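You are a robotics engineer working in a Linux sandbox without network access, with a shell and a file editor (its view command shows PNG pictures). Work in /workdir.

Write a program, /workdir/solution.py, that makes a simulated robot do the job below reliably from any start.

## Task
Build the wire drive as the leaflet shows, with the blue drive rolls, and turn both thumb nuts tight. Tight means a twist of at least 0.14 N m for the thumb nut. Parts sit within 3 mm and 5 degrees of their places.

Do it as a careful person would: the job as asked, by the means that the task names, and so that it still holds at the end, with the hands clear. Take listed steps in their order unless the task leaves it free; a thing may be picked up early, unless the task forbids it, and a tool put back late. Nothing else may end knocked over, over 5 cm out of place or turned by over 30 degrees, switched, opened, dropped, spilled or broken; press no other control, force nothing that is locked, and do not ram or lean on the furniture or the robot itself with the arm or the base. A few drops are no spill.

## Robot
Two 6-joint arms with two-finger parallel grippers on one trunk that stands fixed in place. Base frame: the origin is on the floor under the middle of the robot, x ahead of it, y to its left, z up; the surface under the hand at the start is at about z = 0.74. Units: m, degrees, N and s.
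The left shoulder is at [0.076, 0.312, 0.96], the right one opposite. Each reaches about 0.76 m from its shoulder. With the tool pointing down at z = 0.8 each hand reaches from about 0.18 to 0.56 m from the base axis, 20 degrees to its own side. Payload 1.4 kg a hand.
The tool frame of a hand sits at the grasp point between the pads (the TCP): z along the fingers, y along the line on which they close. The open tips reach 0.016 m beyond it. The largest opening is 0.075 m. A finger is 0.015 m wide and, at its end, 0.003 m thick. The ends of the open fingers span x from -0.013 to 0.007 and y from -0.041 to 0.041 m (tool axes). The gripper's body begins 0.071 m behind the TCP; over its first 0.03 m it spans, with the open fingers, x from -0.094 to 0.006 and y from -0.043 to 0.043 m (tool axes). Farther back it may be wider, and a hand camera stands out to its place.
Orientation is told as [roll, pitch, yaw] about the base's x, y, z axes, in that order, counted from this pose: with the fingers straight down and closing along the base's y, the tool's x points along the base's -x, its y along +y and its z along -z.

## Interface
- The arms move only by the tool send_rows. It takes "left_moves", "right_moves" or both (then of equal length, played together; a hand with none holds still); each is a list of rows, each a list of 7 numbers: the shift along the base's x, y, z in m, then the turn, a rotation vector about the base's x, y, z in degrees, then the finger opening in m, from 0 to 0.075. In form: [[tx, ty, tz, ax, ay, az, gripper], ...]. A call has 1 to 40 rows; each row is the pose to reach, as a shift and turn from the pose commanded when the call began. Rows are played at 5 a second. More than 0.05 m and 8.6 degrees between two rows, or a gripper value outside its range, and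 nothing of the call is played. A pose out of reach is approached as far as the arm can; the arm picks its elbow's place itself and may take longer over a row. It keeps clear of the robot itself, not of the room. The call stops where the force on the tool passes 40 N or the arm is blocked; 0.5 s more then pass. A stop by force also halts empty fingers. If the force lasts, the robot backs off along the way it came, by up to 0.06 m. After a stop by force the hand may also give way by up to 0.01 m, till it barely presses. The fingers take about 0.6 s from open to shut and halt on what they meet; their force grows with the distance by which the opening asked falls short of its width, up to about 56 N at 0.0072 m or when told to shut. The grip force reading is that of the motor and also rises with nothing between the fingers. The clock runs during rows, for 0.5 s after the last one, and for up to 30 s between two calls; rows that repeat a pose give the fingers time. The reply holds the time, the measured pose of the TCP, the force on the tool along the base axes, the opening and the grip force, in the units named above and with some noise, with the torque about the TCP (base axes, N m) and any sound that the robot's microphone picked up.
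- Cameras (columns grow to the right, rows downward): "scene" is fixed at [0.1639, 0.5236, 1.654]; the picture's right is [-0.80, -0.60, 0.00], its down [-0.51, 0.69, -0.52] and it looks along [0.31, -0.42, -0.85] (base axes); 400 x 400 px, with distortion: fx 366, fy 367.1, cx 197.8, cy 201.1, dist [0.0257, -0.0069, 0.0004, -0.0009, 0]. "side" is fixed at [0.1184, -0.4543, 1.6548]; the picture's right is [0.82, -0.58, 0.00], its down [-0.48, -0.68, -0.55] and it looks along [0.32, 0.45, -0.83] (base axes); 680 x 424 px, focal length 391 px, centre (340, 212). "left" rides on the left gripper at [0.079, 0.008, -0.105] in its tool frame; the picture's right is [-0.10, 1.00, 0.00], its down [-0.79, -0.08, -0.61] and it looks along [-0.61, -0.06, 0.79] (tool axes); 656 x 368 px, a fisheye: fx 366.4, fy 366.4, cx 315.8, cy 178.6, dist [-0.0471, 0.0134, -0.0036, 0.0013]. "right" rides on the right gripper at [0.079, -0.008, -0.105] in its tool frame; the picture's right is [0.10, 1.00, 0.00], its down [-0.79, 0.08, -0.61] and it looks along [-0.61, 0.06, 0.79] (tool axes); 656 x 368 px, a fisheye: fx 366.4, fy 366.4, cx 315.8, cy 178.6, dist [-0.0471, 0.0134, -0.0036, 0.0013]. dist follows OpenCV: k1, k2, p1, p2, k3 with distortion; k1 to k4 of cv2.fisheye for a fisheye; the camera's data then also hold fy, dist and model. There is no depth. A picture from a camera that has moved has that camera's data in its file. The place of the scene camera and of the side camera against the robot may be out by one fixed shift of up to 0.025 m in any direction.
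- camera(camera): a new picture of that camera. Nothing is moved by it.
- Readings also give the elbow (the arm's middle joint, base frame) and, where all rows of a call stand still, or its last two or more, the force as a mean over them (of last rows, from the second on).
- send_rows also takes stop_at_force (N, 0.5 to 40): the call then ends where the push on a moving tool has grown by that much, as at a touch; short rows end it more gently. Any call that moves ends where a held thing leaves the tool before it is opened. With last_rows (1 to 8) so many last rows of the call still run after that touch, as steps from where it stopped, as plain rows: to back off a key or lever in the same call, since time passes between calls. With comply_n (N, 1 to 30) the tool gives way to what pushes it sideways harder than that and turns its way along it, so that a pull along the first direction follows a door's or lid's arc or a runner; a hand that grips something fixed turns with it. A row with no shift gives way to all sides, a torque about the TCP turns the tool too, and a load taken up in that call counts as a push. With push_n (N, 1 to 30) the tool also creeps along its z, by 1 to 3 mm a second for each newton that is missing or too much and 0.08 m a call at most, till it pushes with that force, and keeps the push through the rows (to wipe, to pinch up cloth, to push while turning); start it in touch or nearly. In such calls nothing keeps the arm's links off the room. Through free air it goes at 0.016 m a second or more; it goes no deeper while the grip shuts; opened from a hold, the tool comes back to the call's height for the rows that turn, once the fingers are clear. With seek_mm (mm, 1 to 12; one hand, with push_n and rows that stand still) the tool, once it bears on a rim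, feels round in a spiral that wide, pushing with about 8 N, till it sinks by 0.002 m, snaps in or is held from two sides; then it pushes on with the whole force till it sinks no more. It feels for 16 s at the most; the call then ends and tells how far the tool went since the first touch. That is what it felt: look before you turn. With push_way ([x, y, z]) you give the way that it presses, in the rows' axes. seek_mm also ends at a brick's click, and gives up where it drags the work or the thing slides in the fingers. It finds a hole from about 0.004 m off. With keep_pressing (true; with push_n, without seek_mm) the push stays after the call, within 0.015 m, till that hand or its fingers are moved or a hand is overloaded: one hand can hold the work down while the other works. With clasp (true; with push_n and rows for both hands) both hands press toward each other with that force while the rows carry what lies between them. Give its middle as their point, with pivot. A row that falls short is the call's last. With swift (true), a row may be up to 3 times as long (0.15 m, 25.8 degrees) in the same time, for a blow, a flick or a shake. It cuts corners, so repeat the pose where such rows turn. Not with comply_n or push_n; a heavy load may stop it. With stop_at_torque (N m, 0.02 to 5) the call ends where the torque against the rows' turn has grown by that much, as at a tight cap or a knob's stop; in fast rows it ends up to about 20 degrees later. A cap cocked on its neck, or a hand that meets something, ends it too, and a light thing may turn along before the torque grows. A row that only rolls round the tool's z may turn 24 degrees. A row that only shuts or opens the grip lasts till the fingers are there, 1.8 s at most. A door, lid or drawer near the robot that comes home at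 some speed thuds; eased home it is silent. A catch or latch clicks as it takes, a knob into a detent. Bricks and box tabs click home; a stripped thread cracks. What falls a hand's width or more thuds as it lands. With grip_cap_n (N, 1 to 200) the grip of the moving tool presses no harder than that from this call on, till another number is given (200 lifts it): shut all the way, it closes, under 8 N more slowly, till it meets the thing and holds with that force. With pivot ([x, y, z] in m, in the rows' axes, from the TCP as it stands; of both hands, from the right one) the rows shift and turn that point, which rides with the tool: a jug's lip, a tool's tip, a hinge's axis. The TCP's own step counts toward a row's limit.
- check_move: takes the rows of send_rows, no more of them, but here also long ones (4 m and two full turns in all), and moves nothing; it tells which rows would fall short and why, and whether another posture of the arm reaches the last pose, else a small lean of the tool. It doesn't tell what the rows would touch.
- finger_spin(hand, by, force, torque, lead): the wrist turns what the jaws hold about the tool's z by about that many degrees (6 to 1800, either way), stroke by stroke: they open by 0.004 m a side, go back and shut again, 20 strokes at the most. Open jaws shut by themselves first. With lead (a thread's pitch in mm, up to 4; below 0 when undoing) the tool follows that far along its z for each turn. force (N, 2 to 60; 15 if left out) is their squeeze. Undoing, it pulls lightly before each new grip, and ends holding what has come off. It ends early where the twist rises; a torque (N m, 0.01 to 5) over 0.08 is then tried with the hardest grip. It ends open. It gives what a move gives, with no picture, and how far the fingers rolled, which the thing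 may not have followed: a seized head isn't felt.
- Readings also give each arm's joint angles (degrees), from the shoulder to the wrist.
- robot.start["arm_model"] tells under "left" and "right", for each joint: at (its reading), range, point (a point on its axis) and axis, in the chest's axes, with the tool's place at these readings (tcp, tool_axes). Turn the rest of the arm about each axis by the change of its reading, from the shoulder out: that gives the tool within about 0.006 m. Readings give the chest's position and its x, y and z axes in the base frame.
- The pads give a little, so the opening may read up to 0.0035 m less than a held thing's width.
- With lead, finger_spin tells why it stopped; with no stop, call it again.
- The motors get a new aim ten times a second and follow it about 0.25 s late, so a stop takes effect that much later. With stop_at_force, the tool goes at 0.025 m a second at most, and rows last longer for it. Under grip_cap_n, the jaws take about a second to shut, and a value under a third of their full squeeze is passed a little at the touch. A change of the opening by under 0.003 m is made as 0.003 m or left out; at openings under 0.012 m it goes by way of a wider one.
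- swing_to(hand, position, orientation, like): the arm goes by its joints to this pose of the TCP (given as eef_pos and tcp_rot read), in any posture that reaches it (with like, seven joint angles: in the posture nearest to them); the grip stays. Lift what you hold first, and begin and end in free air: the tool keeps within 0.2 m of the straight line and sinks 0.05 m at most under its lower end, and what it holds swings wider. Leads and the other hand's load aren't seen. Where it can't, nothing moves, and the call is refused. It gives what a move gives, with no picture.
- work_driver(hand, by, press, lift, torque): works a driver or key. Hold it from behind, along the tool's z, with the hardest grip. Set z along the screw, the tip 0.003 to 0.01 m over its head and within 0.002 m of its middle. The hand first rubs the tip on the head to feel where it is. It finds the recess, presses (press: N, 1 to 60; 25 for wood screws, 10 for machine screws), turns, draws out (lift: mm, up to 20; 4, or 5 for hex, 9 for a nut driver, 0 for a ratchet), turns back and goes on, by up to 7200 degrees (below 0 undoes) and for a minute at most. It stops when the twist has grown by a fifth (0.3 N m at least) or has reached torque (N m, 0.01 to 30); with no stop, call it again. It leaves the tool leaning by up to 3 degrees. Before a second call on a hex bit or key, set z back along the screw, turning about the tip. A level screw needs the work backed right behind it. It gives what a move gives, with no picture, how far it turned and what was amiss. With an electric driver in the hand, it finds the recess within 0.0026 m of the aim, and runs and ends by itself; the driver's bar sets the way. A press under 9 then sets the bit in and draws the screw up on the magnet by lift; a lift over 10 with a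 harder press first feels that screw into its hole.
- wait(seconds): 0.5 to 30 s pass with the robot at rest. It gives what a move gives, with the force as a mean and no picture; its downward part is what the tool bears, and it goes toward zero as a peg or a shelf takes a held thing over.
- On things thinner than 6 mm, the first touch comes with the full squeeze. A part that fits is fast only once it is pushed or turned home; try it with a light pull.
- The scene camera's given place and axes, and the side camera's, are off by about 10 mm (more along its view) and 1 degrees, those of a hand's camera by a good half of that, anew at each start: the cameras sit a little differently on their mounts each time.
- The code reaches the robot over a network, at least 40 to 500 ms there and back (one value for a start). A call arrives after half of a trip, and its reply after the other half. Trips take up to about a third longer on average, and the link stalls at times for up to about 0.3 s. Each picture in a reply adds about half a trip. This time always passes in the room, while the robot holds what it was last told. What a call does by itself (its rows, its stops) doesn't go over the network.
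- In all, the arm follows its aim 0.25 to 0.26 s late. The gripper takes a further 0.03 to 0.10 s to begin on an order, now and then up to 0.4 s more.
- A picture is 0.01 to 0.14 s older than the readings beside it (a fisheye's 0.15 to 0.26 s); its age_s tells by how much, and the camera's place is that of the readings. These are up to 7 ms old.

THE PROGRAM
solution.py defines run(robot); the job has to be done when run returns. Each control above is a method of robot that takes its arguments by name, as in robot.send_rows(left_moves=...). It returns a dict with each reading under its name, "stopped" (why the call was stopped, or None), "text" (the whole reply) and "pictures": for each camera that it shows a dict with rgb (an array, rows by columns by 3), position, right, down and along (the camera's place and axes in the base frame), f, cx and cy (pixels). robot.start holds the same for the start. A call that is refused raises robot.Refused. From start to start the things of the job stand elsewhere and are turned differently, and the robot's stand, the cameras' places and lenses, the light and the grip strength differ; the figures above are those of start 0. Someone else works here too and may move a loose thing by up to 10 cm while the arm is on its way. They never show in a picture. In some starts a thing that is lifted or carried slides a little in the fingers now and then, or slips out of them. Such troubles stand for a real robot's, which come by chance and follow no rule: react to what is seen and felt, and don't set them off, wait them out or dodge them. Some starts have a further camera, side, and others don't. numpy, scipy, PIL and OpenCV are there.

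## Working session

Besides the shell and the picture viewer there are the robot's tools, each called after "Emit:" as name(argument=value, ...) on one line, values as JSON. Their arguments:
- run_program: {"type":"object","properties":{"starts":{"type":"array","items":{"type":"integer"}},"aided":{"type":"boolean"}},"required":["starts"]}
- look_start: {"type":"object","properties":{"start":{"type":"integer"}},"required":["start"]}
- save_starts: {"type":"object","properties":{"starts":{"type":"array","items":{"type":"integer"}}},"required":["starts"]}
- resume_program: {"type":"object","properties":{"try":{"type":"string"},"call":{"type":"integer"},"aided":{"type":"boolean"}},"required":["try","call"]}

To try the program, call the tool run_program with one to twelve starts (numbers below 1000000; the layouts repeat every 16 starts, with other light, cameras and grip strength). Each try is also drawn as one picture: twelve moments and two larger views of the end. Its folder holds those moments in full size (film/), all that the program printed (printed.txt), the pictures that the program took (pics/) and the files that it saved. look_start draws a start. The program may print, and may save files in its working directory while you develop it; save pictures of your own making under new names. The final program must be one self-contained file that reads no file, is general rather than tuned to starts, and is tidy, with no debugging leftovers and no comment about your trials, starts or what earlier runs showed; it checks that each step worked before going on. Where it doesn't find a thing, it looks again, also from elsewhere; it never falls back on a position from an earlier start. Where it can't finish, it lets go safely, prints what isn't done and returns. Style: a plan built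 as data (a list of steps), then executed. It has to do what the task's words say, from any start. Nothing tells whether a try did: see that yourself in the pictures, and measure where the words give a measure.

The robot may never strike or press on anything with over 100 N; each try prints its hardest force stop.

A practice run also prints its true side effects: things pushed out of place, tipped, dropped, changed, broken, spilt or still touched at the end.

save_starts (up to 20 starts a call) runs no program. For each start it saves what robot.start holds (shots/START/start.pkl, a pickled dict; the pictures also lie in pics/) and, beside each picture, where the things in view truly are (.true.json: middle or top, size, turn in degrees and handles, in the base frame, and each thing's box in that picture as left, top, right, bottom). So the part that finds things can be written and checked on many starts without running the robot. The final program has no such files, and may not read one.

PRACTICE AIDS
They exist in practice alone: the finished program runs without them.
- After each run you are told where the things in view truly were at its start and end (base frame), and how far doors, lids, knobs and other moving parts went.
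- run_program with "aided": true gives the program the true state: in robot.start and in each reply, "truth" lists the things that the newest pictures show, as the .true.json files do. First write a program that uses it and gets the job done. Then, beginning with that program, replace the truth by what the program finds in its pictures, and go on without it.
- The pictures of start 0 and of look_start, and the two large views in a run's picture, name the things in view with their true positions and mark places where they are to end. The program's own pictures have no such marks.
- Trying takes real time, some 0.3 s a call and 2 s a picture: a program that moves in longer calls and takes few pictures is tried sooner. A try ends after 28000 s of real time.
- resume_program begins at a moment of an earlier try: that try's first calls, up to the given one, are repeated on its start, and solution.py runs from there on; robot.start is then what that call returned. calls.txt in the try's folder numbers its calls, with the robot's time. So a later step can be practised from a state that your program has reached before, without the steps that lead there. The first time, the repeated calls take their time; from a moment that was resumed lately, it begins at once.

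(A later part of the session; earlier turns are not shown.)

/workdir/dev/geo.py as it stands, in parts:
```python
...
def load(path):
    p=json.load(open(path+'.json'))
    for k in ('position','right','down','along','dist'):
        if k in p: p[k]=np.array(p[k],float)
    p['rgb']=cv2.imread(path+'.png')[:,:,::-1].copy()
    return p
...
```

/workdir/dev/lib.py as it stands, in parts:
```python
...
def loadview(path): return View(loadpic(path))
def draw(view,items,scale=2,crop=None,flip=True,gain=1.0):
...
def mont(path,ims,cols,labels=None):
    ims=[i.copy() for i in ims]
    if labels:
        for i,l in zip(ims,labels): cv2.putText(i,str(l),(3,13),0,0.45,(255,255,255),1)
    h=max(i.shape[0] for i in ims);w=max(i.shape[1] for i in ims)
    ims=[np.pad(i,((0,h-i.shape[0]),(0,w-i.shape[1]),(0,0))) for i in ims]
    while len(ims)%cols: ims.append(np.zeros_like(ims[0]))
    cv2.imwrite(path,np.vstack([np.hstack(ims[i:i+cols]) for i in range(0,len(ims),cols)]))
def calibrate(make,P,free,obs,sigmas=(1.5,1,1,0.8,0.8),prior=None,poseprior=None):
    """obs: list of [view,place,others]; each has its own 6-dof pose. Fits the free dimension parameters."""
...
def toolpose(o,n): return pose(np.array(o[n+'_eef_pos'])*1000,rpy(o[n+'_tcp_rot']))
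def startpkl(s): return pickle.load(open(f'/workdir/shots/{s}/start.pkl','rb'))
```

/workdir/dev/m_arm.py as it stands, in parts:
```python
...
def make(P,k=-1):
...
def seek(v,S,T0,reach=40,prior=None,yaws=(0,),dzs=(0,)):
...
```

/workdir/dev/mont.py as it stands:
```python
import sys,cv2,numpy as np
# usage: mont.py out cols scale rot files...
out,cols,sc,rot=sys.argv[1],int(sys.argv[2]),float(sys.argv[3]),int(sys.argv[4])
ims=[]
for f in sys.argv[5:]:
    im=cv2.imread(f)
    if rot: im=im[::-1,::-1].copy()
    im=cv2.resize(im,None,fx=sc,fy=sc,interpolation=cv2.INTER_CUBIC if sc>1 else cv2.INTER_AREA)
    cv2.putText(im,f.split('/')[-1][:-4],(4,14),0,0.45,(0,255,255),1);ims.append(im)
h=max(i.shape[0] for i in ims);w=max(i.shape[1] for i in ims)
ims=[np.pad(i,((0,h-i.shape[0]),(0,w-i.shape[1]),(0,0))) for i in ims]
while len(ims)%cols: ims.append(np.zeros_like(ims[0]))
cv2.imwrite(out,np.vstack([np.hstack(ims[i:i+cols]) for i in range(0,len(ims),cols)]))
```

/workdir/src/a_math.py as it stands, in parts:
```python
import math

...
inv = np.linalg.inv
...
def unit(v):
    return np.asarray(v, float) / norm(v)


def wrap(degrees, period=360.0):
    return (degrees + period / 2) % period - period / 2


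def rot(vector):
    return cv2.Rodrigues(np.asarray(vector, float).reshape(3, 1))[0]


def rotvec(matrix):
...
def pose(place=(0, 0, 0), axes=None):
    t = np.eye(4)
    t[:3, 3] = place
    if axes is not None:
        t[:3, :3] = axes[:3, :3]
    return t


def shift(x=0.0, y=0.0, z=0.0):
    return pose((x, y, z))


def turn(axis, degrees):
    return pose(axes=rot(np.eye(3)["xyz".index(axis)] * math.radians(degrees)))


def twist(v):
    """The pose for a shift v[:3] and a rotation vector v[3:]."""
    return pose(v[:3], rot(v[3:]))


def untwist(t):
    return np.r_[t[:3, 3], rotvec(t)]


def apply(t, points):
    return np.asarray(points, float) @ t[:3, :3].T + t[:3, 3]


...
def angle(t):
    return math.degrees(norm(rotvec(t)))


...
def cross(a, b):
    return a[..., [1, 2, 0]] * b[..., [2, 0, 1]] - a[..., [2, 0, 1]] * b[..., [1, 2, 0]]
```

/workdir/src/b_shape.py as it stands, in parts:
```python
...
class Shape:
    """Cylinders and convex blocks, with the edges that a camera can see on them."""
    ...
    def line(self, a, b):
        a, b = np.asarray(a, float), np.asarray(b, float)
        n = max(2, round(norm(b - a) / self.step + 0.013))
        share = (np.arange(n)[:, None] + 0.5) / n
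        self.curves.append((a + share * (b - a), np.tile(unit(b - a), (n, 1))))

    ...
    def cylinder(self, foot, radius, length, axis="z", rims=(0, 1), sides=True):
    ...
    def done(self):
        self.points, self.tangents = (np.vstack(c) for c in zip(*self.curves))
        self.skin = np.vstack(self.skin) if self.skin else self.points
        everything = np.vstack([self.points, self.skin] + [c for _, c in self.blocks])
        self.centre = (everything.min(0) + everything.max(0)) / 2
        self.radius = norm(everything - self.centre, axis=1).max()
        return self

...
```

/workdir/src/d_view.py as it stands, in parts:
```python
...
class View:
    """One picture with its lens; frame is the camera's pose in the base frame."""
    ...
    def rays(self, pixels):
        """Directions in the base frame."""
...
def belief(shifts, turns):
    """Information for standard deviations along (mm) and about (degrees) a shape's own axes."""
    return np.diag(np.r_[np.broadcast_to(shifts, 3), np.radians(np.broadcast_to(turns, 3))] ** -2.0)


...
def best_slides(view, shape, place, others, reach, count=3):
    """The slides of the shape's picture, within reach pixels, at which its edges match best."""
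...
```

View /workdir/v/a.png

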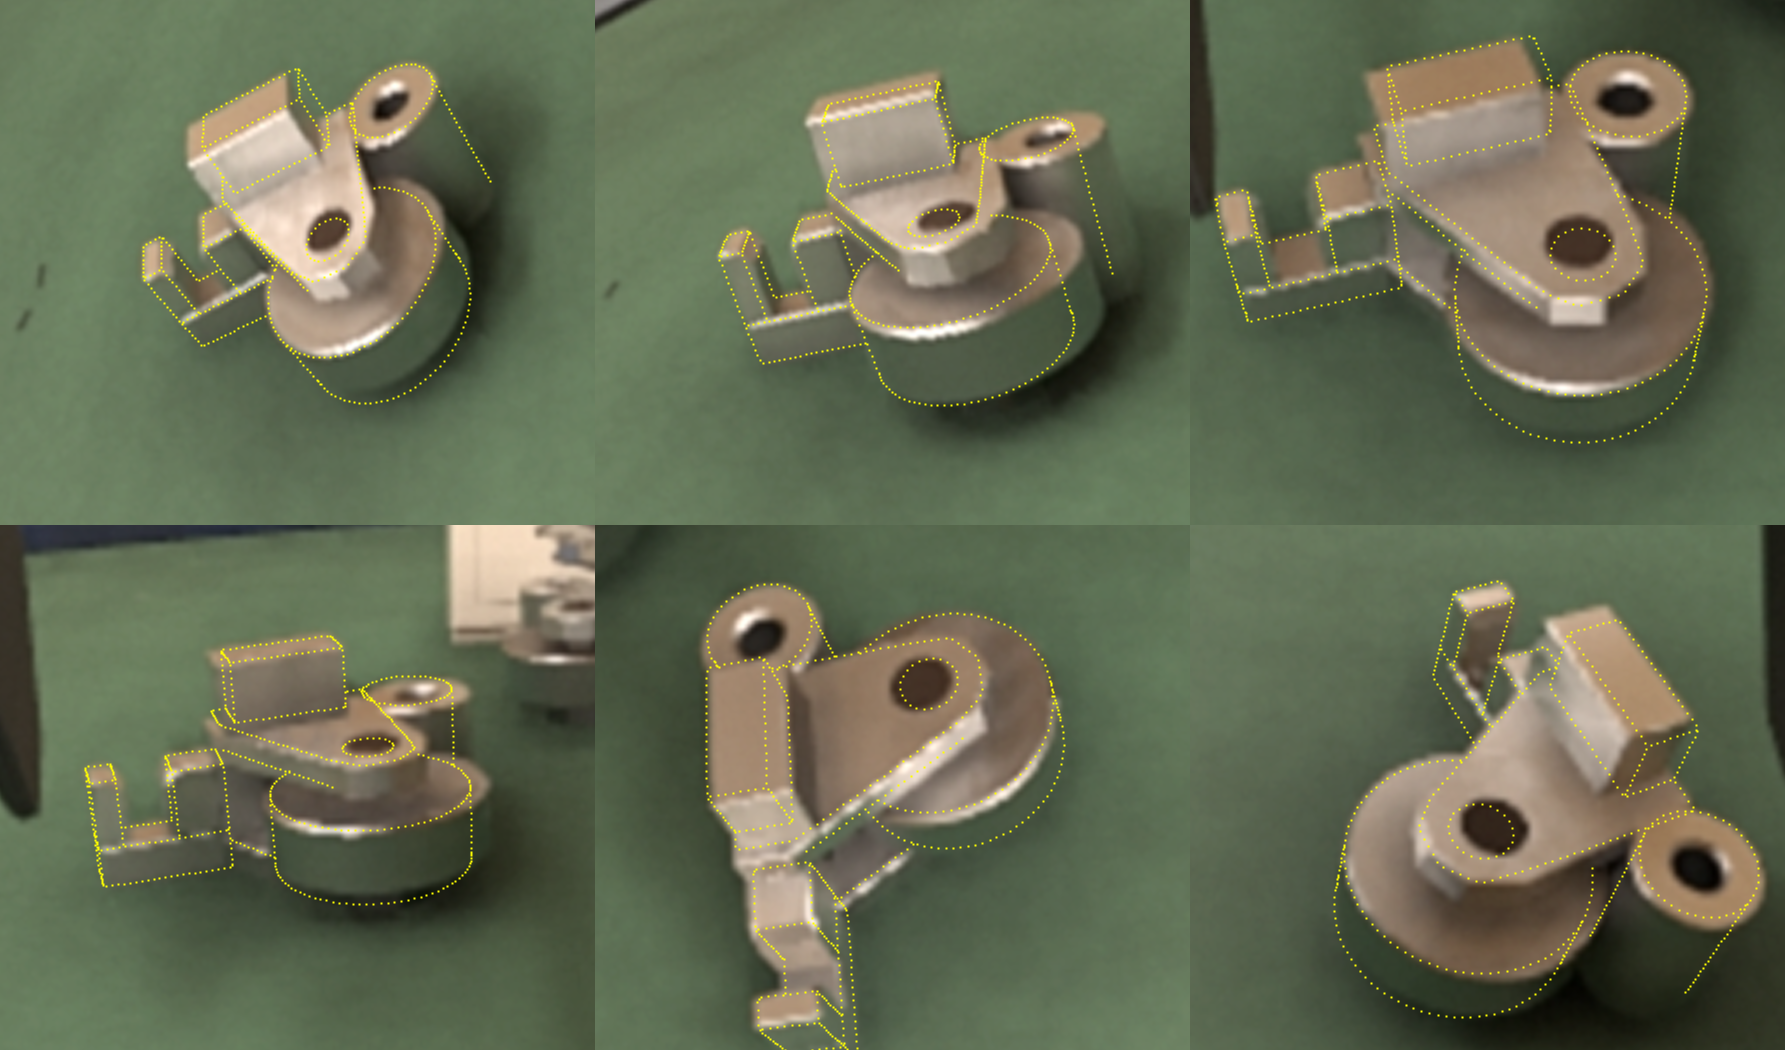

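```bash
cd /workdir && cat > /tmp/c1.py <<'EOF'
import sys; sys.path.insert(0,'/workdir/dev')
from m_arm import *
import m_arm
P=dict(P,tx0=15,tx1=40,ty0=-5.5,ty1=5.5,bx1=42,f1=51,f2=62,f3=67,rr=19,r0=9,r1=22,dr=5,by1=5,eb=5.4,ax=8,ay=-23,bx=8.5,by=-31,cx=13,cy=-35.5,dx=20,dy=-35.5,ex=21,ey=-34.5)
def make2(P,k=-1):
    s=make(P,k);return s
S=make(P);obs=[]
T0=shift(543,388,740)@turn('z',-70)@shift(29,19,0)
for n in (40,54,64,66,69,72):
    v=loadview('runs/005_start1/pics/%03d_left'%n);f=seek(v,S,T0,dzs=(-6,0,6));obs.append([v,f.place,(),f.place])
free=[k for k in P if k not in('th','f3','ec','eb','by0')]
P=calibrate(make,P,free,obs,sigmas=(2.5,2.5,2,2,1.5,1.5,1,1,.8,.8),poseprior=belief(10,3))
S=make(P)
for o in obs: print(o[1][:3,3],np.degrees(rotvec(o[1]@inv(T0))),fit([o[0]],S,o[1],belief(5,3)).score)
pickle.dump((P,[o[1] for o in obs]),open('dev/arm1.pkl','wb'))
mont('v/a.png',[draw(o[0],[(S,o[1])],3.5,(170,150),gain=1.2) for o in obs],3)
EOF
python3 /tmp/c1.py
```

```text
er=10.63(0.12), eh=27.35(0.27), tx0=16.17(0.19), tx1=40.21(0.20), ty0=-8.02(0.32), ty1=3.93(0.35), bx0=10.46(0.43), bx1=42.62(0.22), by1=5.61(0.46), H=27.92(0.16), pz=27.64(0.28), rx=16.92(0.23), ry=-25.98(0.28), rr=20.25(0.10), r0=8.10(0.26), r1=19.18(0.22), dr=4.91(0.13), ax=6.83(0.33), ay=-24.92(1.38), bx=9.05(0.66), by=-33.16(1.06), cx=13.59(1.07), cy=-36.28(0.63), dx=20.05(2.57), dy=-35.37(0.60), ex=22.76(0.71), ey=-36.00(1.04), fy=-3.83(0.58), f1=52.46(0.22), f2=61.09(0.23), fw0=-4.53(0.45), fw1=5.75(0.49), fh=21.22(0.23), ff=7.26(0.26), lz=4.68(0.55)
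[570.54 362.72 731.94] [-1.69 -0.89 -0.02] 0.6108104946410174
[575.07 364.67 738.23] [-1.64 -1.15 -0.61] 0.6092752269584869
[575.22 368.11 737.5 ] [-1.17 -1.8   0.42] 0.5306893224691636
[579.33 367.83 742.6 ] [-1.27 -1.87 -0.54] 0.5068612565994354
[571.1  366.24 735.9 ] [ 0.12 -1.77  0.67] 0.5039209708274882
[577.92 374.46 740.78] [-1.73 -1.97  0.32] 0.546734840560698
```

View /workdir/v/a.png

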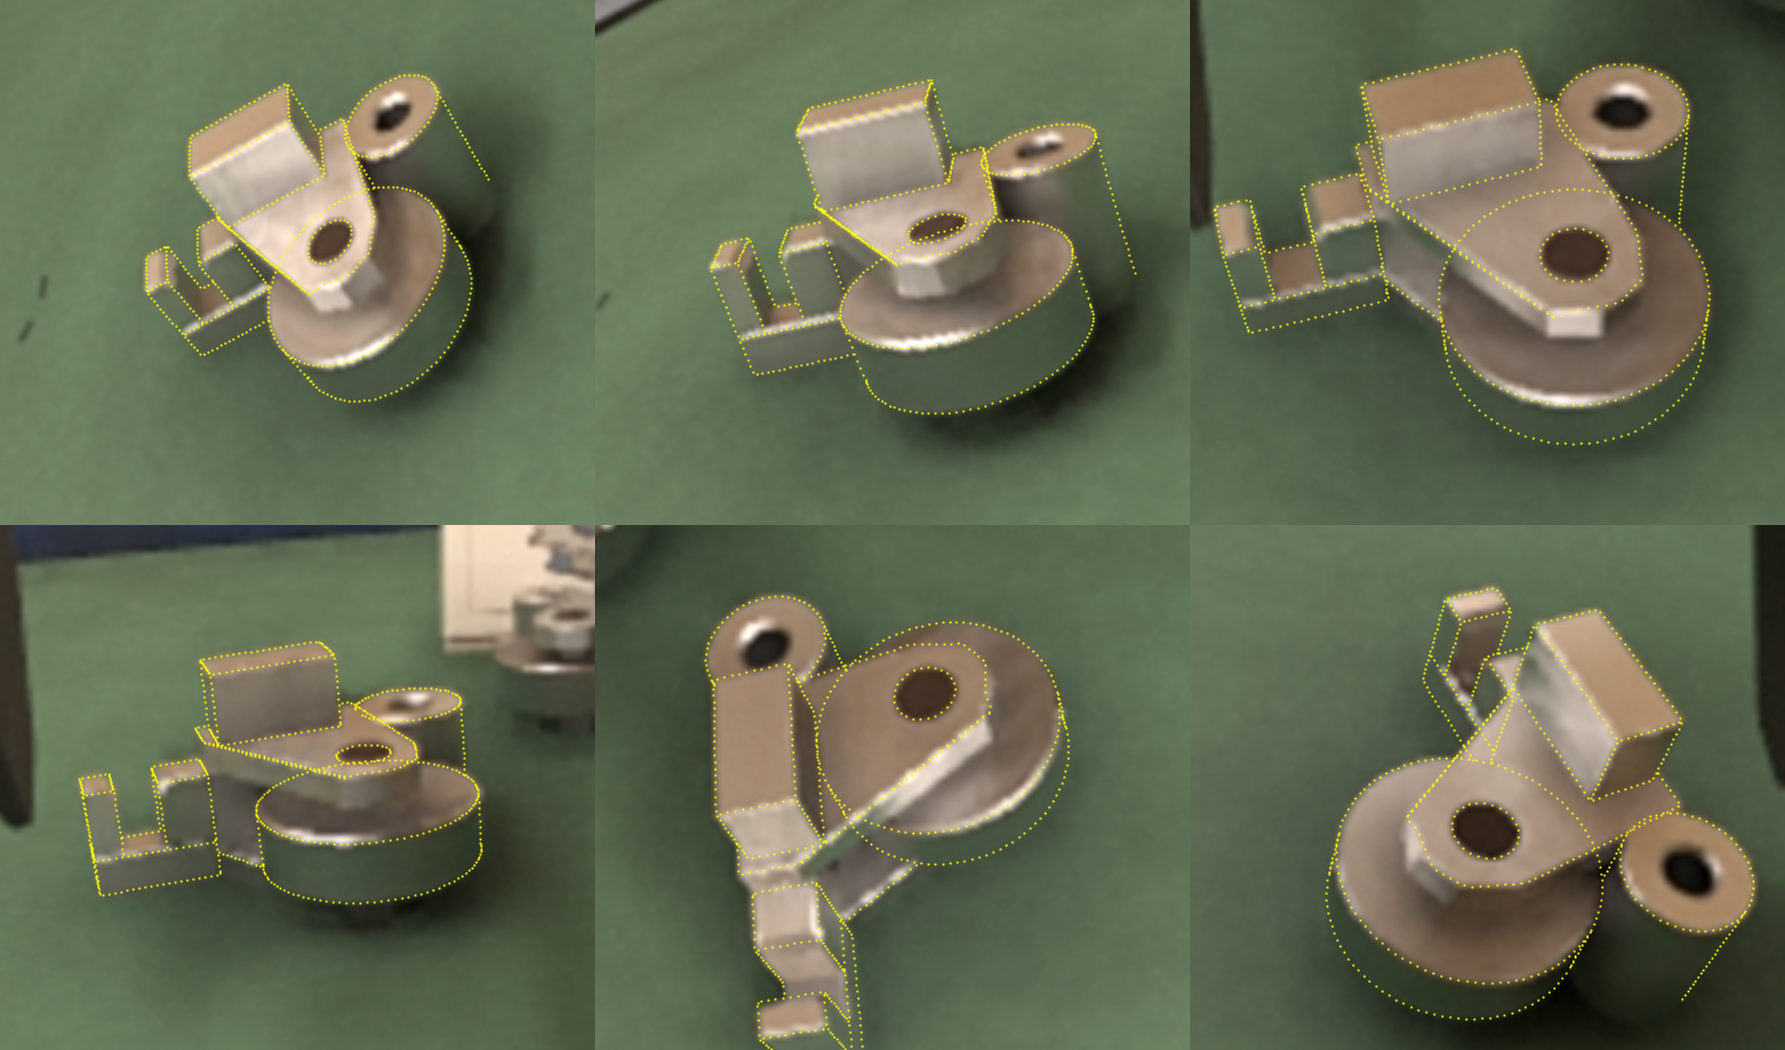

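```bash
cd /workdir && P=runs/006_start1/pics; ls $P/*.png | xargs -n1 basename | tr '\n' ' '; python3 dev/mont.py v/a.png 3 1 1 $(ls $P/*right.png | sed -n '2p;3p;4p;5p;6p;8p;9p;10p;11p')
```

```text
000_left.png 000_right.png 000_scene.png 000_side.png 005_right.png 007_left.png 009_right.png 010_left.png 013_right.png 014_left.png 016_right.png 018_left.png 020_right.png 021_left.png 024_right.png 025_left.png 028_right.png 029_left.png 031_right.png 032_left.png 036_right.png 039_right.png 041_right.png 043_side.png 045_right.png 048_right.png 050_right.png 053_right.png 
```

View /workdir/v/a.png

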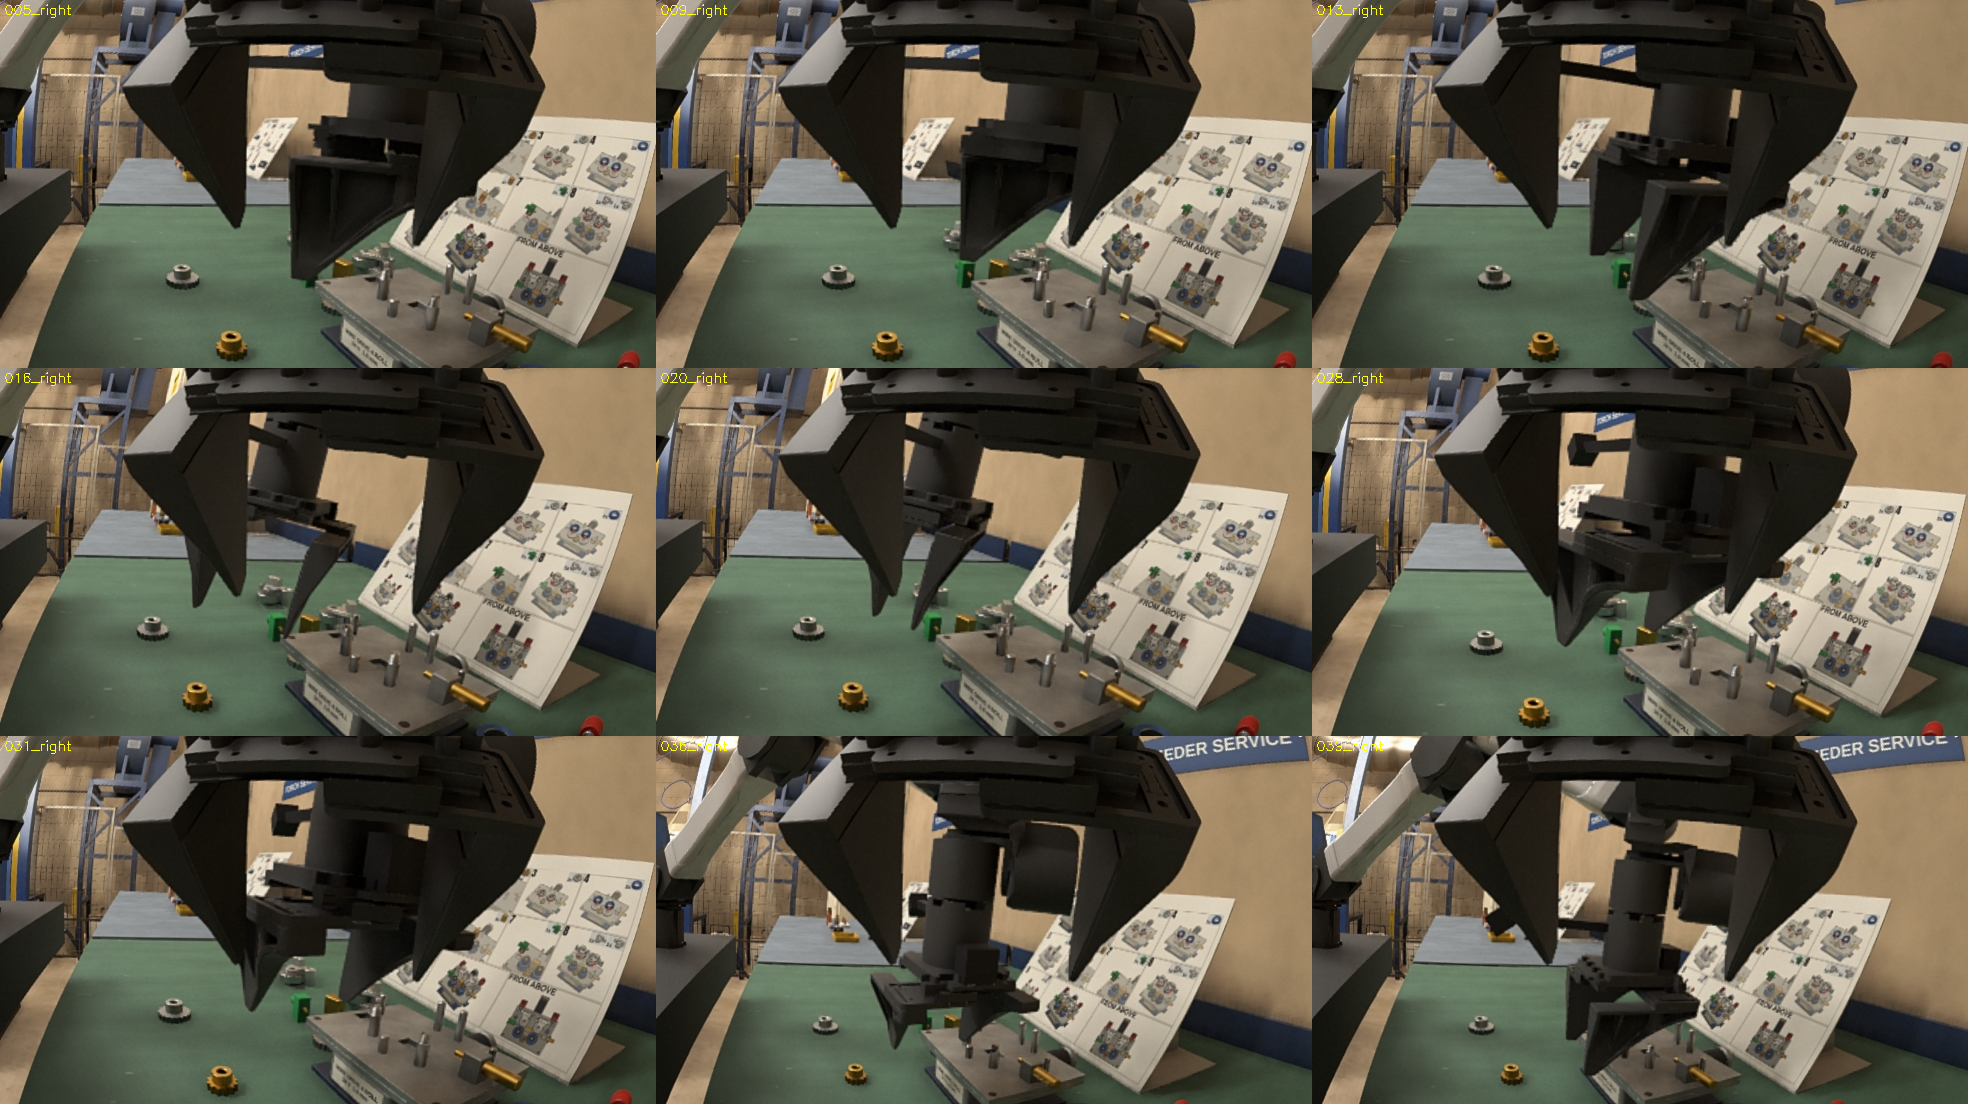

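```bash
cd /workdir && python3 -c "
import sys; sys.path.insert(0,'dev')
from lib import *
d=startpkl(1)
for n in ('left','right'):
    m=d['arm_model'][n]
    for k in m: print(n,k,np.array(m[k]).round(4).tolist())
    T=pose(np.array(m['tcp'])*1000,np.array(m['tool_axes']).T)
    print(apply(inv(T),np.array(m['point'])*1000)); print(np.array(m['axis'])@T[:3,:3])
print([k for k in d]); print(d['text'])
"; cat runs/006_start1/calls.txt | head -20
```

```text
left at [-35.56, 4.68, 0.0, 97.94, 77.49, 90.6, -35.3]
left range [[-148.0, 173.0], [-88.0, 118.0], [0.0, 0.0], [2.0, 175.0], [-88.0, 88.0], [2.0, 178.0], [-118.0, 118.0]]
left point [[0.06, 0.3, -0.0409], [0.0763, 0.3116, 0.0], [0.0763, 0.3116, 0.0], [0.0938, 0.3242, 0.2631], [0.299, 0.4708, 0.2681], [0.331, 0.4937, 0.194], [0.2986, 0.471, 0.1588]]
left axis [[0.0, 0.0, -1.0], [-0.5816, 0.8135, 0.0], [0.0, 0.0, 0.0], [-0.5816, 0.8135, 0.0], [-0.5816, 0.8135, 0.0], [0.8135, 0.5816, -0.002], [0.0076, -0.0073, 0.9999]]
1 2.8 s send_rows
2 6.2 s send_rows
3 11.1 s send_rows
4 11.6 s camera
5 12.3 s camera
6 15.1 s send_rows
7 15.6 s camera
8 16.2 s camera
9 19.4 s send_rows
10 19.9 s camera
11 20.5 s camera
12 24.3 s send_rows
13 24.8 s camera
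14 25.4 s camera
15 28.2 s send_rows
16 28.6 s camera
17 29.3 s camera
18 31.9 s send_rows
19 32.3 s camera
20 33.2 s cameraTraceback (most recent call last):
  File "<string>", line 7, in <module>
    for k in m: print(n,k,np.array(m[k]).round(4).tolist())
                          ~~~~~~~~~~~~~~~~~~~~^^^
numpy._core._exceptions._UFuncOutputCastingError: Cannot cast ufunc 'multiply' output from dtype('float64') to dtype('bool') with casting rule 'same_kind'
```

```bash
cd /workdir && python3 -c "
import sys; sys.path.insert(0,'dev')
from lib import *
d=startpkl(1)
for n in ('left','right'):
    m=d['arm_model'][n]
    for k in m: print(n,k,m[k])
    T=pose(np.array(m['tcp'])*1000,np.array(m['tool_axes']).T)
    print(apply(inv(T),np.array(m['point'])*1000)); print(np.array(m['axis'])@T[:3,:3])
print([k for k in d]); print(d['text'][:3000])
"
```

```text
left at [-35.56, 4.68, 0.0, 97.94, 77.49, 90.6, -35.3]
left range [[-148.0, 173.0], [-88.0, 118.0], [0.0, 0.0], [2.0, 175.0], [-88.0, 88.0], [2.0, 178.0], [-118.0, 118.0]]
left point [[0.06, 0.3, -0.0409], [0.0763, 0.3116, 0.0], [0.0763, 0.3116, 0.0], [0.0938, 0.3242, 0.2631], [0.299, 0.4708, 0.2681], [0.331, 0.4937, 0.194], [0.2986, 0.471, 0.1588]]
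left axis [[0.0, 0.0, -1.0], [-0.5816, 0.8135, 0.0], [0.0, 0.0, 0.0], [-0.5816, 0.8135, 0.0], [-0.5816, 0.8135, 0.0], [0.8135, 0.5816, -0.002], [0.0076, -0.0073, 0.9999]]
left slides [False, False, False, False, False, False, False]
left tcp [0.2536, 0.4718, 0.0282]
left tool_axes [[-1.0, -0.0047, 0.0076], [-0.0046, 1.0, 0.0074], [-0.0076, 0.0073, -0.9999]]
[[ 193.86 -171.39   69.31]
 [ 177.82 -159.57   28.37]
 [ 177.82 -159.57   28.37]
 [ 162.25 -145.12 -234.76]
 [ -43.58    0.55 -240.25]
 [ -76.24   22.76 -166.23]
 [ -44.     -0.05 -130.95]]
[[-0.01 -0.01  1.  ]
 [ 0.58  0.82  0.01]
 [ 0.    0.    0.  ]
 [ 0.58  0.82  0.01]
 [ 0.58  0.82  0.01]
 [-0.82  0.58  0.  ]
 [ 0.    0.   -1.  ]]
right at [-30.58, 5.58, 0.0, 89.64, 84.21, 90.72, -30.3]
right range [[-148.0, 173.0], [-88.0, 118.0], [0.0, 0.0], [2.0, 175.0], [-88.0, 88.0], [2.0, 178.0], [-118.0, 118.0]]
right point [[0.06, -0.3, -0.0409], [0.0772, -0.3102, 0.0], [0.0772, -0.3102, 0.0], [0.0993, -0.3232, 0.2627], [0.3141, -0.4501, 0.3002], [0.3487, -0.4706, 0.2266], [0.3148, -0.4511, 0.1909]]
right axis [[0.0, 0.0, 1.0], [0.5087, 0.861, 0.0], [0.0, 0.0, 0.0], [0.5087, 0.861, 0.0], [0.5087, 0.861, 0.0], [-0.8609, 0.5087, -0.01], [0.0023, -0.0158, -0.9999]]
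right slides [False, False, False, False, False, False, False]
right tcp [0.2711, -0.4529, 0.0598]
right tool_axes [[-1.0, 0.0049, -0.0024], [0.005, 0.9999, -0.0158], [0.0023, -0.0158, -0.9999]]
[[ 212.09  153.42   97.78]
 [ 194.74  142.66   57.08]
 [ 194.74  142.66   57.08]
 [ 171.96  125.63 -205.32]
 [ -43.56   -0.78 -240.31]
 [ -78.08  -19.95 -166.31]
 [ -44.     -0.05 -131.01]]
[[-0.   -0.02 -1.  ]
 [-0.5   0.86 -0.01]
 [ 0.    0.    0.  ]
 [-0.5   0.86 -0.01]
 [-0.5   0.86 -0.01]
 [ 0.86  0.5  -0.  ]
 [ 0.    0.    1.  ]]
['stopped', 'text', 'time_s', 'left_eef_pos', 'left_tcp_rot', 'left_contact_force', 'left_moment', 'left_opening', 'left_gripper_force', 'left_joint angles', 'left_elbow', 'right_eef_pos', 'right_tcp_rot', 'right_contact_force', 'right_moment', 'right_opening', 'right_gripper_force', 'right_joint angles', 'right_elbow', 'chest position', 'chest axes', 'pictures', 'arm_model']
time_s: 0.0
left_eef_pos: [0.2534, 0.4719, 0.9883]
left_tcp_rot: [0.4, 0.4, 0.3]
left_contact_force: [0.0, -0.5, 0.2]
left_moment: [0.04, 0.01, 0.02]
left_opening: 0.0751
left_gripper_force: 0.1
left_joint angles: [-35.6, 4.7, 0.0, 97.9, 77.5, 90.6, -35.3]
left_elbow: [0.0939, 0.324, 1.223]
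right_eef_pos: [0.2711, -0.4528, 1.0197]
right_tcp_rot: [-0.9, -0.1, -0.3]
right_contact_force: [-0.2, 1.0, 0.0]
right_moment: [0.0, 0.01, 0.05]
right_opening: 0.0751
right_gripper_force: 0.1
right_joint angles: [-30.6, 5.6, 0.0, 89.6, 84.2, 90.7, -30.3]
right_elbow: [0.0991, -0.323, 1.2229]
chest position: [-0.0, 0.0, 0.9601]
chest axes: [[1.0, 0.0, 0.0], [0.0, 1.0, 0.0], [0.0, 0.0, 1.0]]
```

```bash
cd /workdir && cat > src/c_hand.py <<'EOF'


# ---------------------------------------------------------------- the hand, in its tool frame

FINGER = {16.0: (-0.8, 2.7), -9.6: (0.7, 7.3), -26.0: (1.7, 14.1), -33.0: (2.1, 17.0),
          -40.0: (2.5, 19.9), -48.0: (3.0, 23.3), -62.0: (3.8, 23.3)}
FINGER_BLOCKS = (((7, 16.0), (-3, 16.0), (7, -9.6), (-28.6, -9.6)),
                 ((7, -9.6), (-28.6, -9.6), (-45, -26.0), (7, -48.0), (-45, -48.0), (7, -62.0), (-45, -62.0)),
                 ((-45, -26.0), (-75, -33.0), (-94, -40.0), (-94, -62.0), (-45, -62.0)))


@functools.lru_cache(maxsize=64)
def hand_shape(opening):
    """Both fingers at this opening, and the gripper's body."""
    s = Shape(1.0)
    for side in (-1, 1):
        def corner(x, z, outer):
            return x, side * (opening / 2 + FINGER[z][outer]), z

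        for block in FINGER_BLOCKS:
            s.block([corner(x, z, outer) for x, z in block for outer in (0, 1)])
        path = [corner(7, z, outer) for z, outer in ((-48.0, 0), (16.0, 0), (16.0, 1), (-9.6, 1), (-48.0, 1), (-62.0, 1))]
        for a, b in list(zip(path, path[1:])) + [(corner(-3, 16.0, 0), end) for end in (corner(7, 16.0, 0), corner(-45, -26.0, 0))]:
            s.line(a, b)
    s.box((-94, 7), (-opening / 2 - 23, opening / 2 + 23), (-72, -62), rims=(), sides=False)
    s.box((-94, 7), (-45, 45), (-101, -66), rims=(), sides=False)
    s.cylinder((-44, 0, -200), 31, 100, rims=(), sides=False)
    return s.done()


@functools.lru_cache(maxsize=64)
def hand_cloud(opening):
    """Points on the hand's surface, close together at the fingertips, for collision checks."""
    points = []
    heights = sorted(FINGER)
    for z in np.r_[16:-12:-2.5, -14:-63:-6]:
        far = np.interp(z, (-40, -33, -26, 16), (-94, -75, -45, -3))
        xs = np.linspace(far, 7, max(4, min(9, int((7 - far) / 3.5))))
        for outer in (0, 1):
            y = opening / 2 + np.interp(z, heights, [FINGER[h][outer] for h in heights])
            points += [(x, side * y, z) for x in xs for side in (-1, 1)]
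    points += [(x, y, z) for x in np.linspace(-94, 7, 8) for y in np.linspace(-45, 45, 7) for z in (-64, -101)]
    points += [(79 + x, y, -105 + z) for x in (-16, 16) for y in (-24, 0, 24) for z in (-16, 16)]
    return np.array(points)
EOF
sed -i 's/^import math$/import functools\nimport math/' src/a_math.py
cat > src/e_chain.py <<'EOF'


# ---------------------------------------------------------------- an arm's joints

JOINTS = [0, 1, 3, 4, 5, 6]


class Chain:
    """The six joints of one arm: a swivel, three parallel hinges, and two wrist axes that meet."""

    def __init__(self, start, side):
        model = start["arm_model"][side]
        chest = pose(np.array(start["chest position"]) * 1000, np.array(start["chest axes"]).T)
        self.rest = np.array(model["at"], float)[JOINTS]
        self.range = np.array(model["range"], float)[JOINTS]
        self.points = apply(chest, np.array(model["point"])[JOINTS] * 1000)
        self.axes = np.array([unit(chest[:3, :3] @ a) for a in np.array(model["axis"])[JOINTS]])
        u, _, v = np.linalg.svd(np.array(model["tool_axes"]).T)
        self.tool = chest @ pose(np.array(model["tcp"]) * 1000, u @ v)
        along = np.linalg.lstsq(np.c_[self.axes[5], -self.axes[4]], self.points[4] - self.points[5], rcond=None)[0]
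        wrist = self.points[5] + along[0] * self.axes[5]
        self.wrist = apply(inv(self.tool), wrist)
        self.base = self.points[0] * (1, 1, 0)
        out = cross(self.axes[1], np.array([0, 0, 1.0]))
        joints = [complex(p[2], (p - self.base) @ out) for p in (*self.points[1:4], wrist)]
        self.shoulder, self.links = joints[0], np.abs(np.diff(joints))
        self.zero = 0.0
        self.signs = np.array([np.sign(self.axes[0, 2]), 1, 1, 1, 1, 1])
        for k in (4, 5):
            change = self.solve(self.forward(self.rest + np.eye(6)[k])) - self.solve(self.tool)
            self.signs[k] = np.sign(change[k])
        self.zero = self.rest - self.solve(self.tool)

    def frames(self, q):
        """How each link has moved from its rest, and the joints' points and axes."""
        moved, points, axes = np.eye(4), [], []
        for point, axis, change in zip(self.points, self.axes, np.radians(q - self.rest)):
            points.append(apply(moved, point))
            axes.append(moved[:3, :3] @ axis)
            r = rot(axis * change)
            moved = moved @ pose(point - r @ point, r)
        return moved, np.array(points), np.array(axes)

    def forward(self, q):
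        return self.frames(q)[0] @ self.tool

    def solve(self, tool):
        """The joint angles for a tool pose; out of reach, the elbow's angle falls below its range."""
        wrist = apply(tool, self.wrist) - self.base
        swivel = math.atan2(wrist[1], wrist[0])
        out, side = np.array([math.cos(swivel), math.sin(swivel), 0]), np.array([-math.sin(swivel), math.cos(swivel), 0])
        z = tool[:3, 2]
        last = complex(z[2], z @ out)
        span = complex(wrist[2], wrist @ out) - self.links[2] * last / abs(last) - self.shoulder
        a, b = self.links[:2]
        cosine = (abs(span) ** 2 - a * a - b * b) / (2 * a * b)
        bend = math.acos(max(cosine, -1.0)) if cosine < 1 else -math.sqrt(2 * (cosine - 1))
        upper = np.angle(span) - math.atan2(b * math.sin(bend), a + b * math.cos(bend))
        hinge = unit(cross(side, z))
        roll = math.atan2(tool[:3, 1] @ hinge, tool[:3, 0] @ hinge)
        angles = np.degrees([swivel, upper, bend, np.angle(last) - upper - bend, math.asin(z @ side), roll])
        middle = self.range.mean(1)
        return middle + wrap(self.signs * angles + self.zero - middle)
EOF
python3 - <<'EOF'
import sys; sys.path.insert(0,'dev')
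from lib import *
d=startpkl(1)
rng=np.random.default_rng(0)
for n in ('left','right'):
    c=Chain(d,n);print(c.signs,c.zero,c.links,c.shoulder,c.wrist)
    e=[]
    for k in range(200):
        q=np.array([rng.uniform(-70,70),rng.uniform(-10,80),rng.uniform(25,140),rng.uniform(-60,80),rng.uniform(40,140),rng.uniform(-115,115)])
        e.append(c.solve(c.forward(q))-q)
    print(np.abs(e).max(0))
    t=time.time()
    for k in range(1000): c.solve(c.tool)
    print(time.time()-t)
EOF
```

```text
[-1.  1.  1.  1.  1.  1.] [ -0.    -0.01  13.76 -13.76  90.    -0.01] [263.98 252.24  74.02] (960.0999999999999+20.006201777617566j) [ -44.     -0.04 -166.22]
[183.49   6.69   3.26  70.52  34.94 183.15]
0.06080007553100586
[ 1.  1.  1.  1. -1. -1.] [  0.     0.    13.77 -13.76  90.01   0.  ] [263.95 252.29  74.  ] (960.0999999999999+19.996973269694994j) [ -44.     -0.05 -166.32]
[0.02 0.02 0.03 0.02 0.03 0.03]
0.060830116271972656
```

```bash
cd /workdir && cat >> dev/lib.py <<'EOF'
def mount_of(pic,tool,opening=75.0):
    """true camera pose in the tool frame"""
    v=View(pic);v.frame=inv(tool)@v.given;S=hand_shape(opening);best=None
    for dz in (-14,-7,0,7,14):
        T=pose(v.frame[:3,2]*dz)
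        for sc,a,b in best_slides(v,S,T,(),50,2):
            f=fit([v],S,pose(T[:3,3]+(v.rays(b)-v.rays(a))*110),belief(7,0.35),expected=np.eye(4),sigmas=(4,3,2,1.4,1,0.8))
            if best is None or f.score>best.score: best=f
    return v.frame,inv(best.place)@v.frame,best.score
EOF
cat > /tmp/k1.py <<'EOF'
import sys; sys.path.insert(0,'/workdir/dev')
from lib import *
import m_plate
d=startpkl(1)
P,views=pickle.load(open('dev/plate1.pkl','rb'));S=m_plate.make(P)
M={n:mount_of(d['pictures'][n],toolpose(d,n)) for n in ('left','right')}
for n in M: print(n,M[n][2],untwist(inv(M[n][0])@M[n][1])*[1,1,1,57.3,57.3,57.3])
C={n:Chain(d,n) for n in M};obs=[]
for name,T in views:
    n=name.split('_')[-1];v=loadview(name);tool=v.given@inv(M[n][0]);v.frame=tool@M[n][1];v.covers=[(hand_shape(75.0),tool)]
    f=fit([v],S,v.frame@inv(v.given)@T,belief(10,5),sigmas=(1.4,1,.8,.8))
    q=C[n].solve(tool)
    print(name[-9:],round(f.score,2),f.place[:3,3],np.degrees(rotvec(f.place@turn('z',89))),q.round(0),np.sqrt(np.diag(inv(f.information)))*[1,1,1,57,57,57])
    obs.append((n,q,inv(tool)@f.place,f.information))
pickle.dump(obs,open('/tmp/k1.pkl','wb'))
EOF
python3 /tmp/k1.py
```

```text
left 0.7253955246914934 [ 3.45 -2.5  -1.74 -0.55  0.02 -0.44]
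right 0.717777540340838 [ -7.49   2.19 -11.67  -0.11   0.16  -0.21]
/004_left 0.59 [503.6   45.11 794.42] [-2.57  0.04  0.35] [29. 67. 28. 75. 90. -1.] [0.08 0.08 0.16 0.13 0.12 0.07]
/006_left 0.64 [503.11  47.22 795.2 ] [-2.9   0.13 -0.04] [28. 40. 82. 34. 90. -1.] [0.07 0.1  0.12 0.11 0.09 0.08]
/009_left 0.64 [501.72  49.2  796.41] [-2.93  0.16 -0.51] [ 28.  20. 120.   1.  89.  -1.] [0.14 0.23 0.14 0.1  0.09 0.1 ]
/011_left 0.59 [503.93  47.85 795.45] [-2.64  0.11 -0.29] [ 29.  34.  88.  32.  89. -40.] [0.16 0.07 0.17 0.15 0.12 0.07]
/014_left 0.62 [506.08  48.14 796.01] [-2.56  0.27 -0.2 ] [ 30.  34.  89.  32.  90. -69.] [0.12 0.06 0.18 0.17 0.12 0.07]
/016_left 0.58 [507.91  47.24 796.78] [-2.58  0.18 -0.12] [ 30.  34.  91.  30.  90. -99.] [0.09 0.06 0.19 0.19 0.14 0.07]
/019_left 0.61 [506.1   46.96 794.06] [-2.55  0.24  0.46] [ 31.  57.  47.  65.  91. -69.] [0.09 0.06 0.17 0.17 0.12 0.06]
/021_left 0.59 [505.76  49.48 793.8 ] [-2.52  0.25  0.57] [ 31.  62.  37.  70.  90. -40.] [0.16 0.06 0.2  0.17 0.14 0.08]
/024_left 0.61 [504.24  46.01 795.03] [-2.71 -0.13  0.81] [28. 66. 32. 73. 90. 27.] [0.05 0.09 0.12 0.12 0.1  0.07]
/026_left 0.62 [502.    45.68 796.14] [-2.88  0.06  0.12] [28. 37. 86. 34. 89. 28.] [0.06 0.11 0.11 0.11 0.1  0.08]
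/029_left 0.6 [502.57  44.58 796.8 ] [-2.99 -0.02  0.16] [27. 36. 88. 32. 89. 57.] [0.06 0.13 0.14 0.12 0.11 0.1 ]
/031_left 0.67 [504.71  43.56 797.37] [-3.07 -0.23  0.16] [27. 35. 90. 30. 89. 86.] [0.07 0.11 0.17 0.13 0.12 0.08]
/034_left 0.7 [505.8   42.62 797.26] [-2.85 -0.25  0.3 ] [ 26.  38.  83.  38.  89. 106.] [0.09 0.07 0.18 0.15 0.12 0.07]
/036_left 0.66 [504.5   42.46 795.5 ] [-2.69 -0.36  0.38] [26. 56. 50. 63. 89. 76.] [0.08 0.08 0.16 0.13 0.13 0.07]
104_right 0.63 [503.21  48.48 793.51] [ 0.74  1.04 -1.05] [35. 58. 46. 55. 90.  1.] [0.11 0.1  0.15 0.13 0.1  0.08]
107_right 0.58 [502.25  47.99 790.88] [ 0.75  1.01 -0.93] [ 36.  28. 108.   4.  90.   1.] [0.23 0.26 0.16 0.12 0.08 0.1 ]
109_right 0.58 [502.29  50.65 792.86] [ 0.96  1.11 -1.37] [35. 44. 72. 38. 90. 49.] [0.07 0.17 0.17 0.14 0.12 0.11]
111_right 0.63 [507.32  46.79 794.45] [ 0.65  0.89 -1.18] [ 37.  46.  70.  40.  91. -48.] [0.16 0.08 0.18 0.14 0.1  0.06]
114_right 0.67 [510.66  48.91 795.69] [ 0.62  0.71 -1.25] [ 37.  45.  74.  37.  91. -87.] [0.13 0.07 0.2  0.17 0.12 0.06]
```

```bash
cd /workdir && cat > /tmp/k2.py <<'EOF'
import sys; sys.path.insert(0,'/workdir/dev')
from lib import *
from scipy.optimize import least_squares
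d=startpkl(1);C={n:Chain(d,n) for n in ('left','right')}
obs=pickle.load(open('/tmp/k1.pkl','rb'))
def grav(c,q):
    m,p,a=c.frames(q);T=m@c.tool
    masses=[(1,(p[1]+p[2])/2,1.2),(2,(p[2]+p[3])/2,1.0),(3,p[4],0.45),(4,p[5],0.4),(5,apply(T,(-44,0,-90)),0.7)]
    return np.array([sum(w*9.81e-3*(a[j]@np.cross(x-p[j],(0,0,-1))) for k,x,w in masses if k>=j) for j in range(6)])
def res(x,show=False,use=(1,1,1)):
    plate=shift(*x[:3])@turn('z',x[3]);r=[]
    for n,q,TP,I in obs:
        k=5+(n=='right')*18;c=C[n]
        TP=TP.copy();cam=np.array([79,0,-105]);TP[:3,3]=cam+(TP[:3,3]-cam)*(1+x[4]/100)
        T=c.forward(q+x[k:k+6]+x[k+6:k+12]*grav(c,q))@twist(x[k+12:k+18]*[1,1,1,.01745,.01745,.01745])
        e=untwist(inv(plate)@T@TP)*[1,1,1,57.3,57.3,57.3];r.append(e/[.4,.4,.4,.15,.15,.15])
        if show: print(n,e,grav(c,q))
    for k in (5,23): r+=[x[k:k+6]/3,x[k+6:k+12]/(0.3*use[0]),x[k+12:k+18]/np.array([1,.5,1,.3,.3,.3])/use[1]]
    r.append([x[4]/3/use[2],(x[2]-790)/10])
    return np.concatenate(r)
for use in ((1,1,1),(1e-3,1,1),(1,1e-3,1),(1,1,1e-3)):
    s=least_squares(res,np.r_[503,47,792,-89,np.zeros(37)],kwargs=dict(use=use));x=s.x
    print(use,s.cost,x[:5],np.sqrt(np.diag(inv(s.jac.T@s.jac)))[:5]);print(x[5:].reshape(-1,6))
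    if use==(1,1,1): res(x,True)
EOF
python3 /tmp/k2.py
```

```text
(1, 1, 1) 79.45844200146004 [505.48  56.51 787.67 -89.53   2.45] [1.17 1.23 2.6  0.23 0.52]
[[-0.11  0.38  0.46  0.89  1.96 -1.4 ]
 [-0.   -0.01 -0.05 -0.01 -0.02 -0.  ]
 [-0.57 -0.6   0.22 -0.16 -0.07  0.18]
 [ 0.91  0.4   0.47 -0.53  1.18  0.05]
 [ 0.   -0.02 -0.01 -0.27  0.01  0.  ]
 [-1.57  1.22  0.42  0.   -0.16 -0.33]]
left [ 1.12 -0.32 -0.    0.02  0.08 -0.18] [ 0.   13.    5.51  0.51  0.    0.  ]
left [ 0.15 -0.15  0.23  0.02 -0.05  0.01] [ 0.   10.96  5.72  0.9   0.    0.  ]
left [-1.23  0.14  0.05 -0.02 -0.    0.2 ] [0.   8.15 5.37 1.26 0.01 0.  ]
left [ 0.42 -0.56 -0.45  0.11  0.11 -0.22] [ 0.   10.32  5.74  0.93  0.01  0.  ]
left [ 0.33 -0.02 -0.34 -0.06  0.11 -0.2 ] [ 0.   10.29  5.69  0.91  0.    0.  ]
left [ 0.78  0.47 -0.02 -0.02  0.04 -0.18] [ 0.   10.2   5.61  0.9  -0.   -0.  ]
left [ 0.71 -0.57 -0.31 -0.08 -0.07 -0.11] [ 0.   12.43  5.58  0.51 -0.01  0.  ]
left [-1.99  0.8  -0.06 -0.07  0.03  0.  ] [ 0.   12.77  5.56  0.5  -0.    0.  ]
left [-0.52  0.51  0.59  0.05 -0.03  0.19] [ 0.   12.94  5.5   0.45  0.    0.  ]
left [ 0.31 -0.62  0.37 -0.03  0.02  0.13] [ 0.   10.53  5.67  0.87  0.01  0.  ]
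left [-0.23 -0.23  0.43 -0.05 -0.08  0.19] [ 0.   10.4   5.65  0.89  0.01  0.  ]
left [-0.15  0.75  0.17  0.05 -0.18  0.16] [ 0.   10.3   5.59  0.89  0.01 -0.  ]
left [ 0.    0.42 -0.19 -0.   -0.05  0.13] [ 0.   10.69  5.61  0.79  0.01 -0.  ]
left [ 0.27 -0.63 -0.45  0.07  0.02 -0.17] [ 0.   12.31  5.58  0.51  0.01  0.  ]
right [-0.42 -0.81 -0.26 -0.04 -0.01  0.22] [ 0.   12.81  5.87  0.8   0.   -0.  ]
right [-0.18 -0.56 -0.13 -0.03  0.13 -0.04] [ 0.    9.38  5.56  1.27 -0.   -0.  ]
right [ 0.89  0.75 -0.8  -0.1   0.1  -0.25] [ 0.   11.53  5.89  0.93 -0.   -0.  ]
right [ 0.14 -0.07  0.46  0.02 -0.02  0.08] [ 0.   11.73  5.83  0.88 -0.01 -0.  ]
right [-0.39  0.69  0.72  0.09 -0.07  0.02] [ 0.   11.55  5.78  0.89 -0.01  0.  ]
(0.001, 1, 1) 80.23326479604562 [505.17  56.83 788.98 -89.5    2.37] [0.51 0.82 1.41 0.2  0.48]
[[-0.12  0.07  0.2   1.02  1.97 -1.39]
 [ 0.   -0.   -0.    0.   -0.   -0.  ]
 [-0.65 -0.59  0.1  -0.16 -0.07  0.17]
 [ 0.96  0.05  0.27 -0.53  1.2   0.08]
 [-0.    0.    0.   -0.    0.    0.  ]
 [-1.68  1.25  0.51 -0.01 -0.17 -0.34]]
(1, 0.001, 1) 126.16019719376426 [504.8   55.43 787.13 -89.5    3.28] [1.14 1.11 2.17 0.21 0.11]
[[ 0.12  0.09  0.74  0.79  2.13 -1.32]
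 [ 0.   -0.   -0.07  0.12 -0.02 -0.  ]
 [ 0.   -0.   -0.   -0.   -0.    0.  ]
 [ 0.95 -0.28  2.39 -0.52  1.15 -0.25]
 [ 0.   -0.01 -0.21 -0.69  0.02  0.  ]
 [-0.    0.    0.   -0.   -0.   -0.  ]]
(1, 1, 0.001) 90.62174398434156 [505.67  56.1  792.84 -89.61   0.  ] [1.17 1.21 2.39 0.23 0.  ]
[[-0.07  0.54 -1.2   1.48  1.95 -1.45]
 [-0.   -0.01  0.13 -0.11 -0.03 -0.  ]
 [-3.1  -0.59  0.86 -0.17 -0.08  0.17]
 [ 0.94  0.75 -1.07  0.14  1.23  0.14]
 [-0.   -0.02  0.1  -0.32  0.01  0.  ]
 [-4.04  1.27  0.63  0.   -0.2  -0.32]]
```

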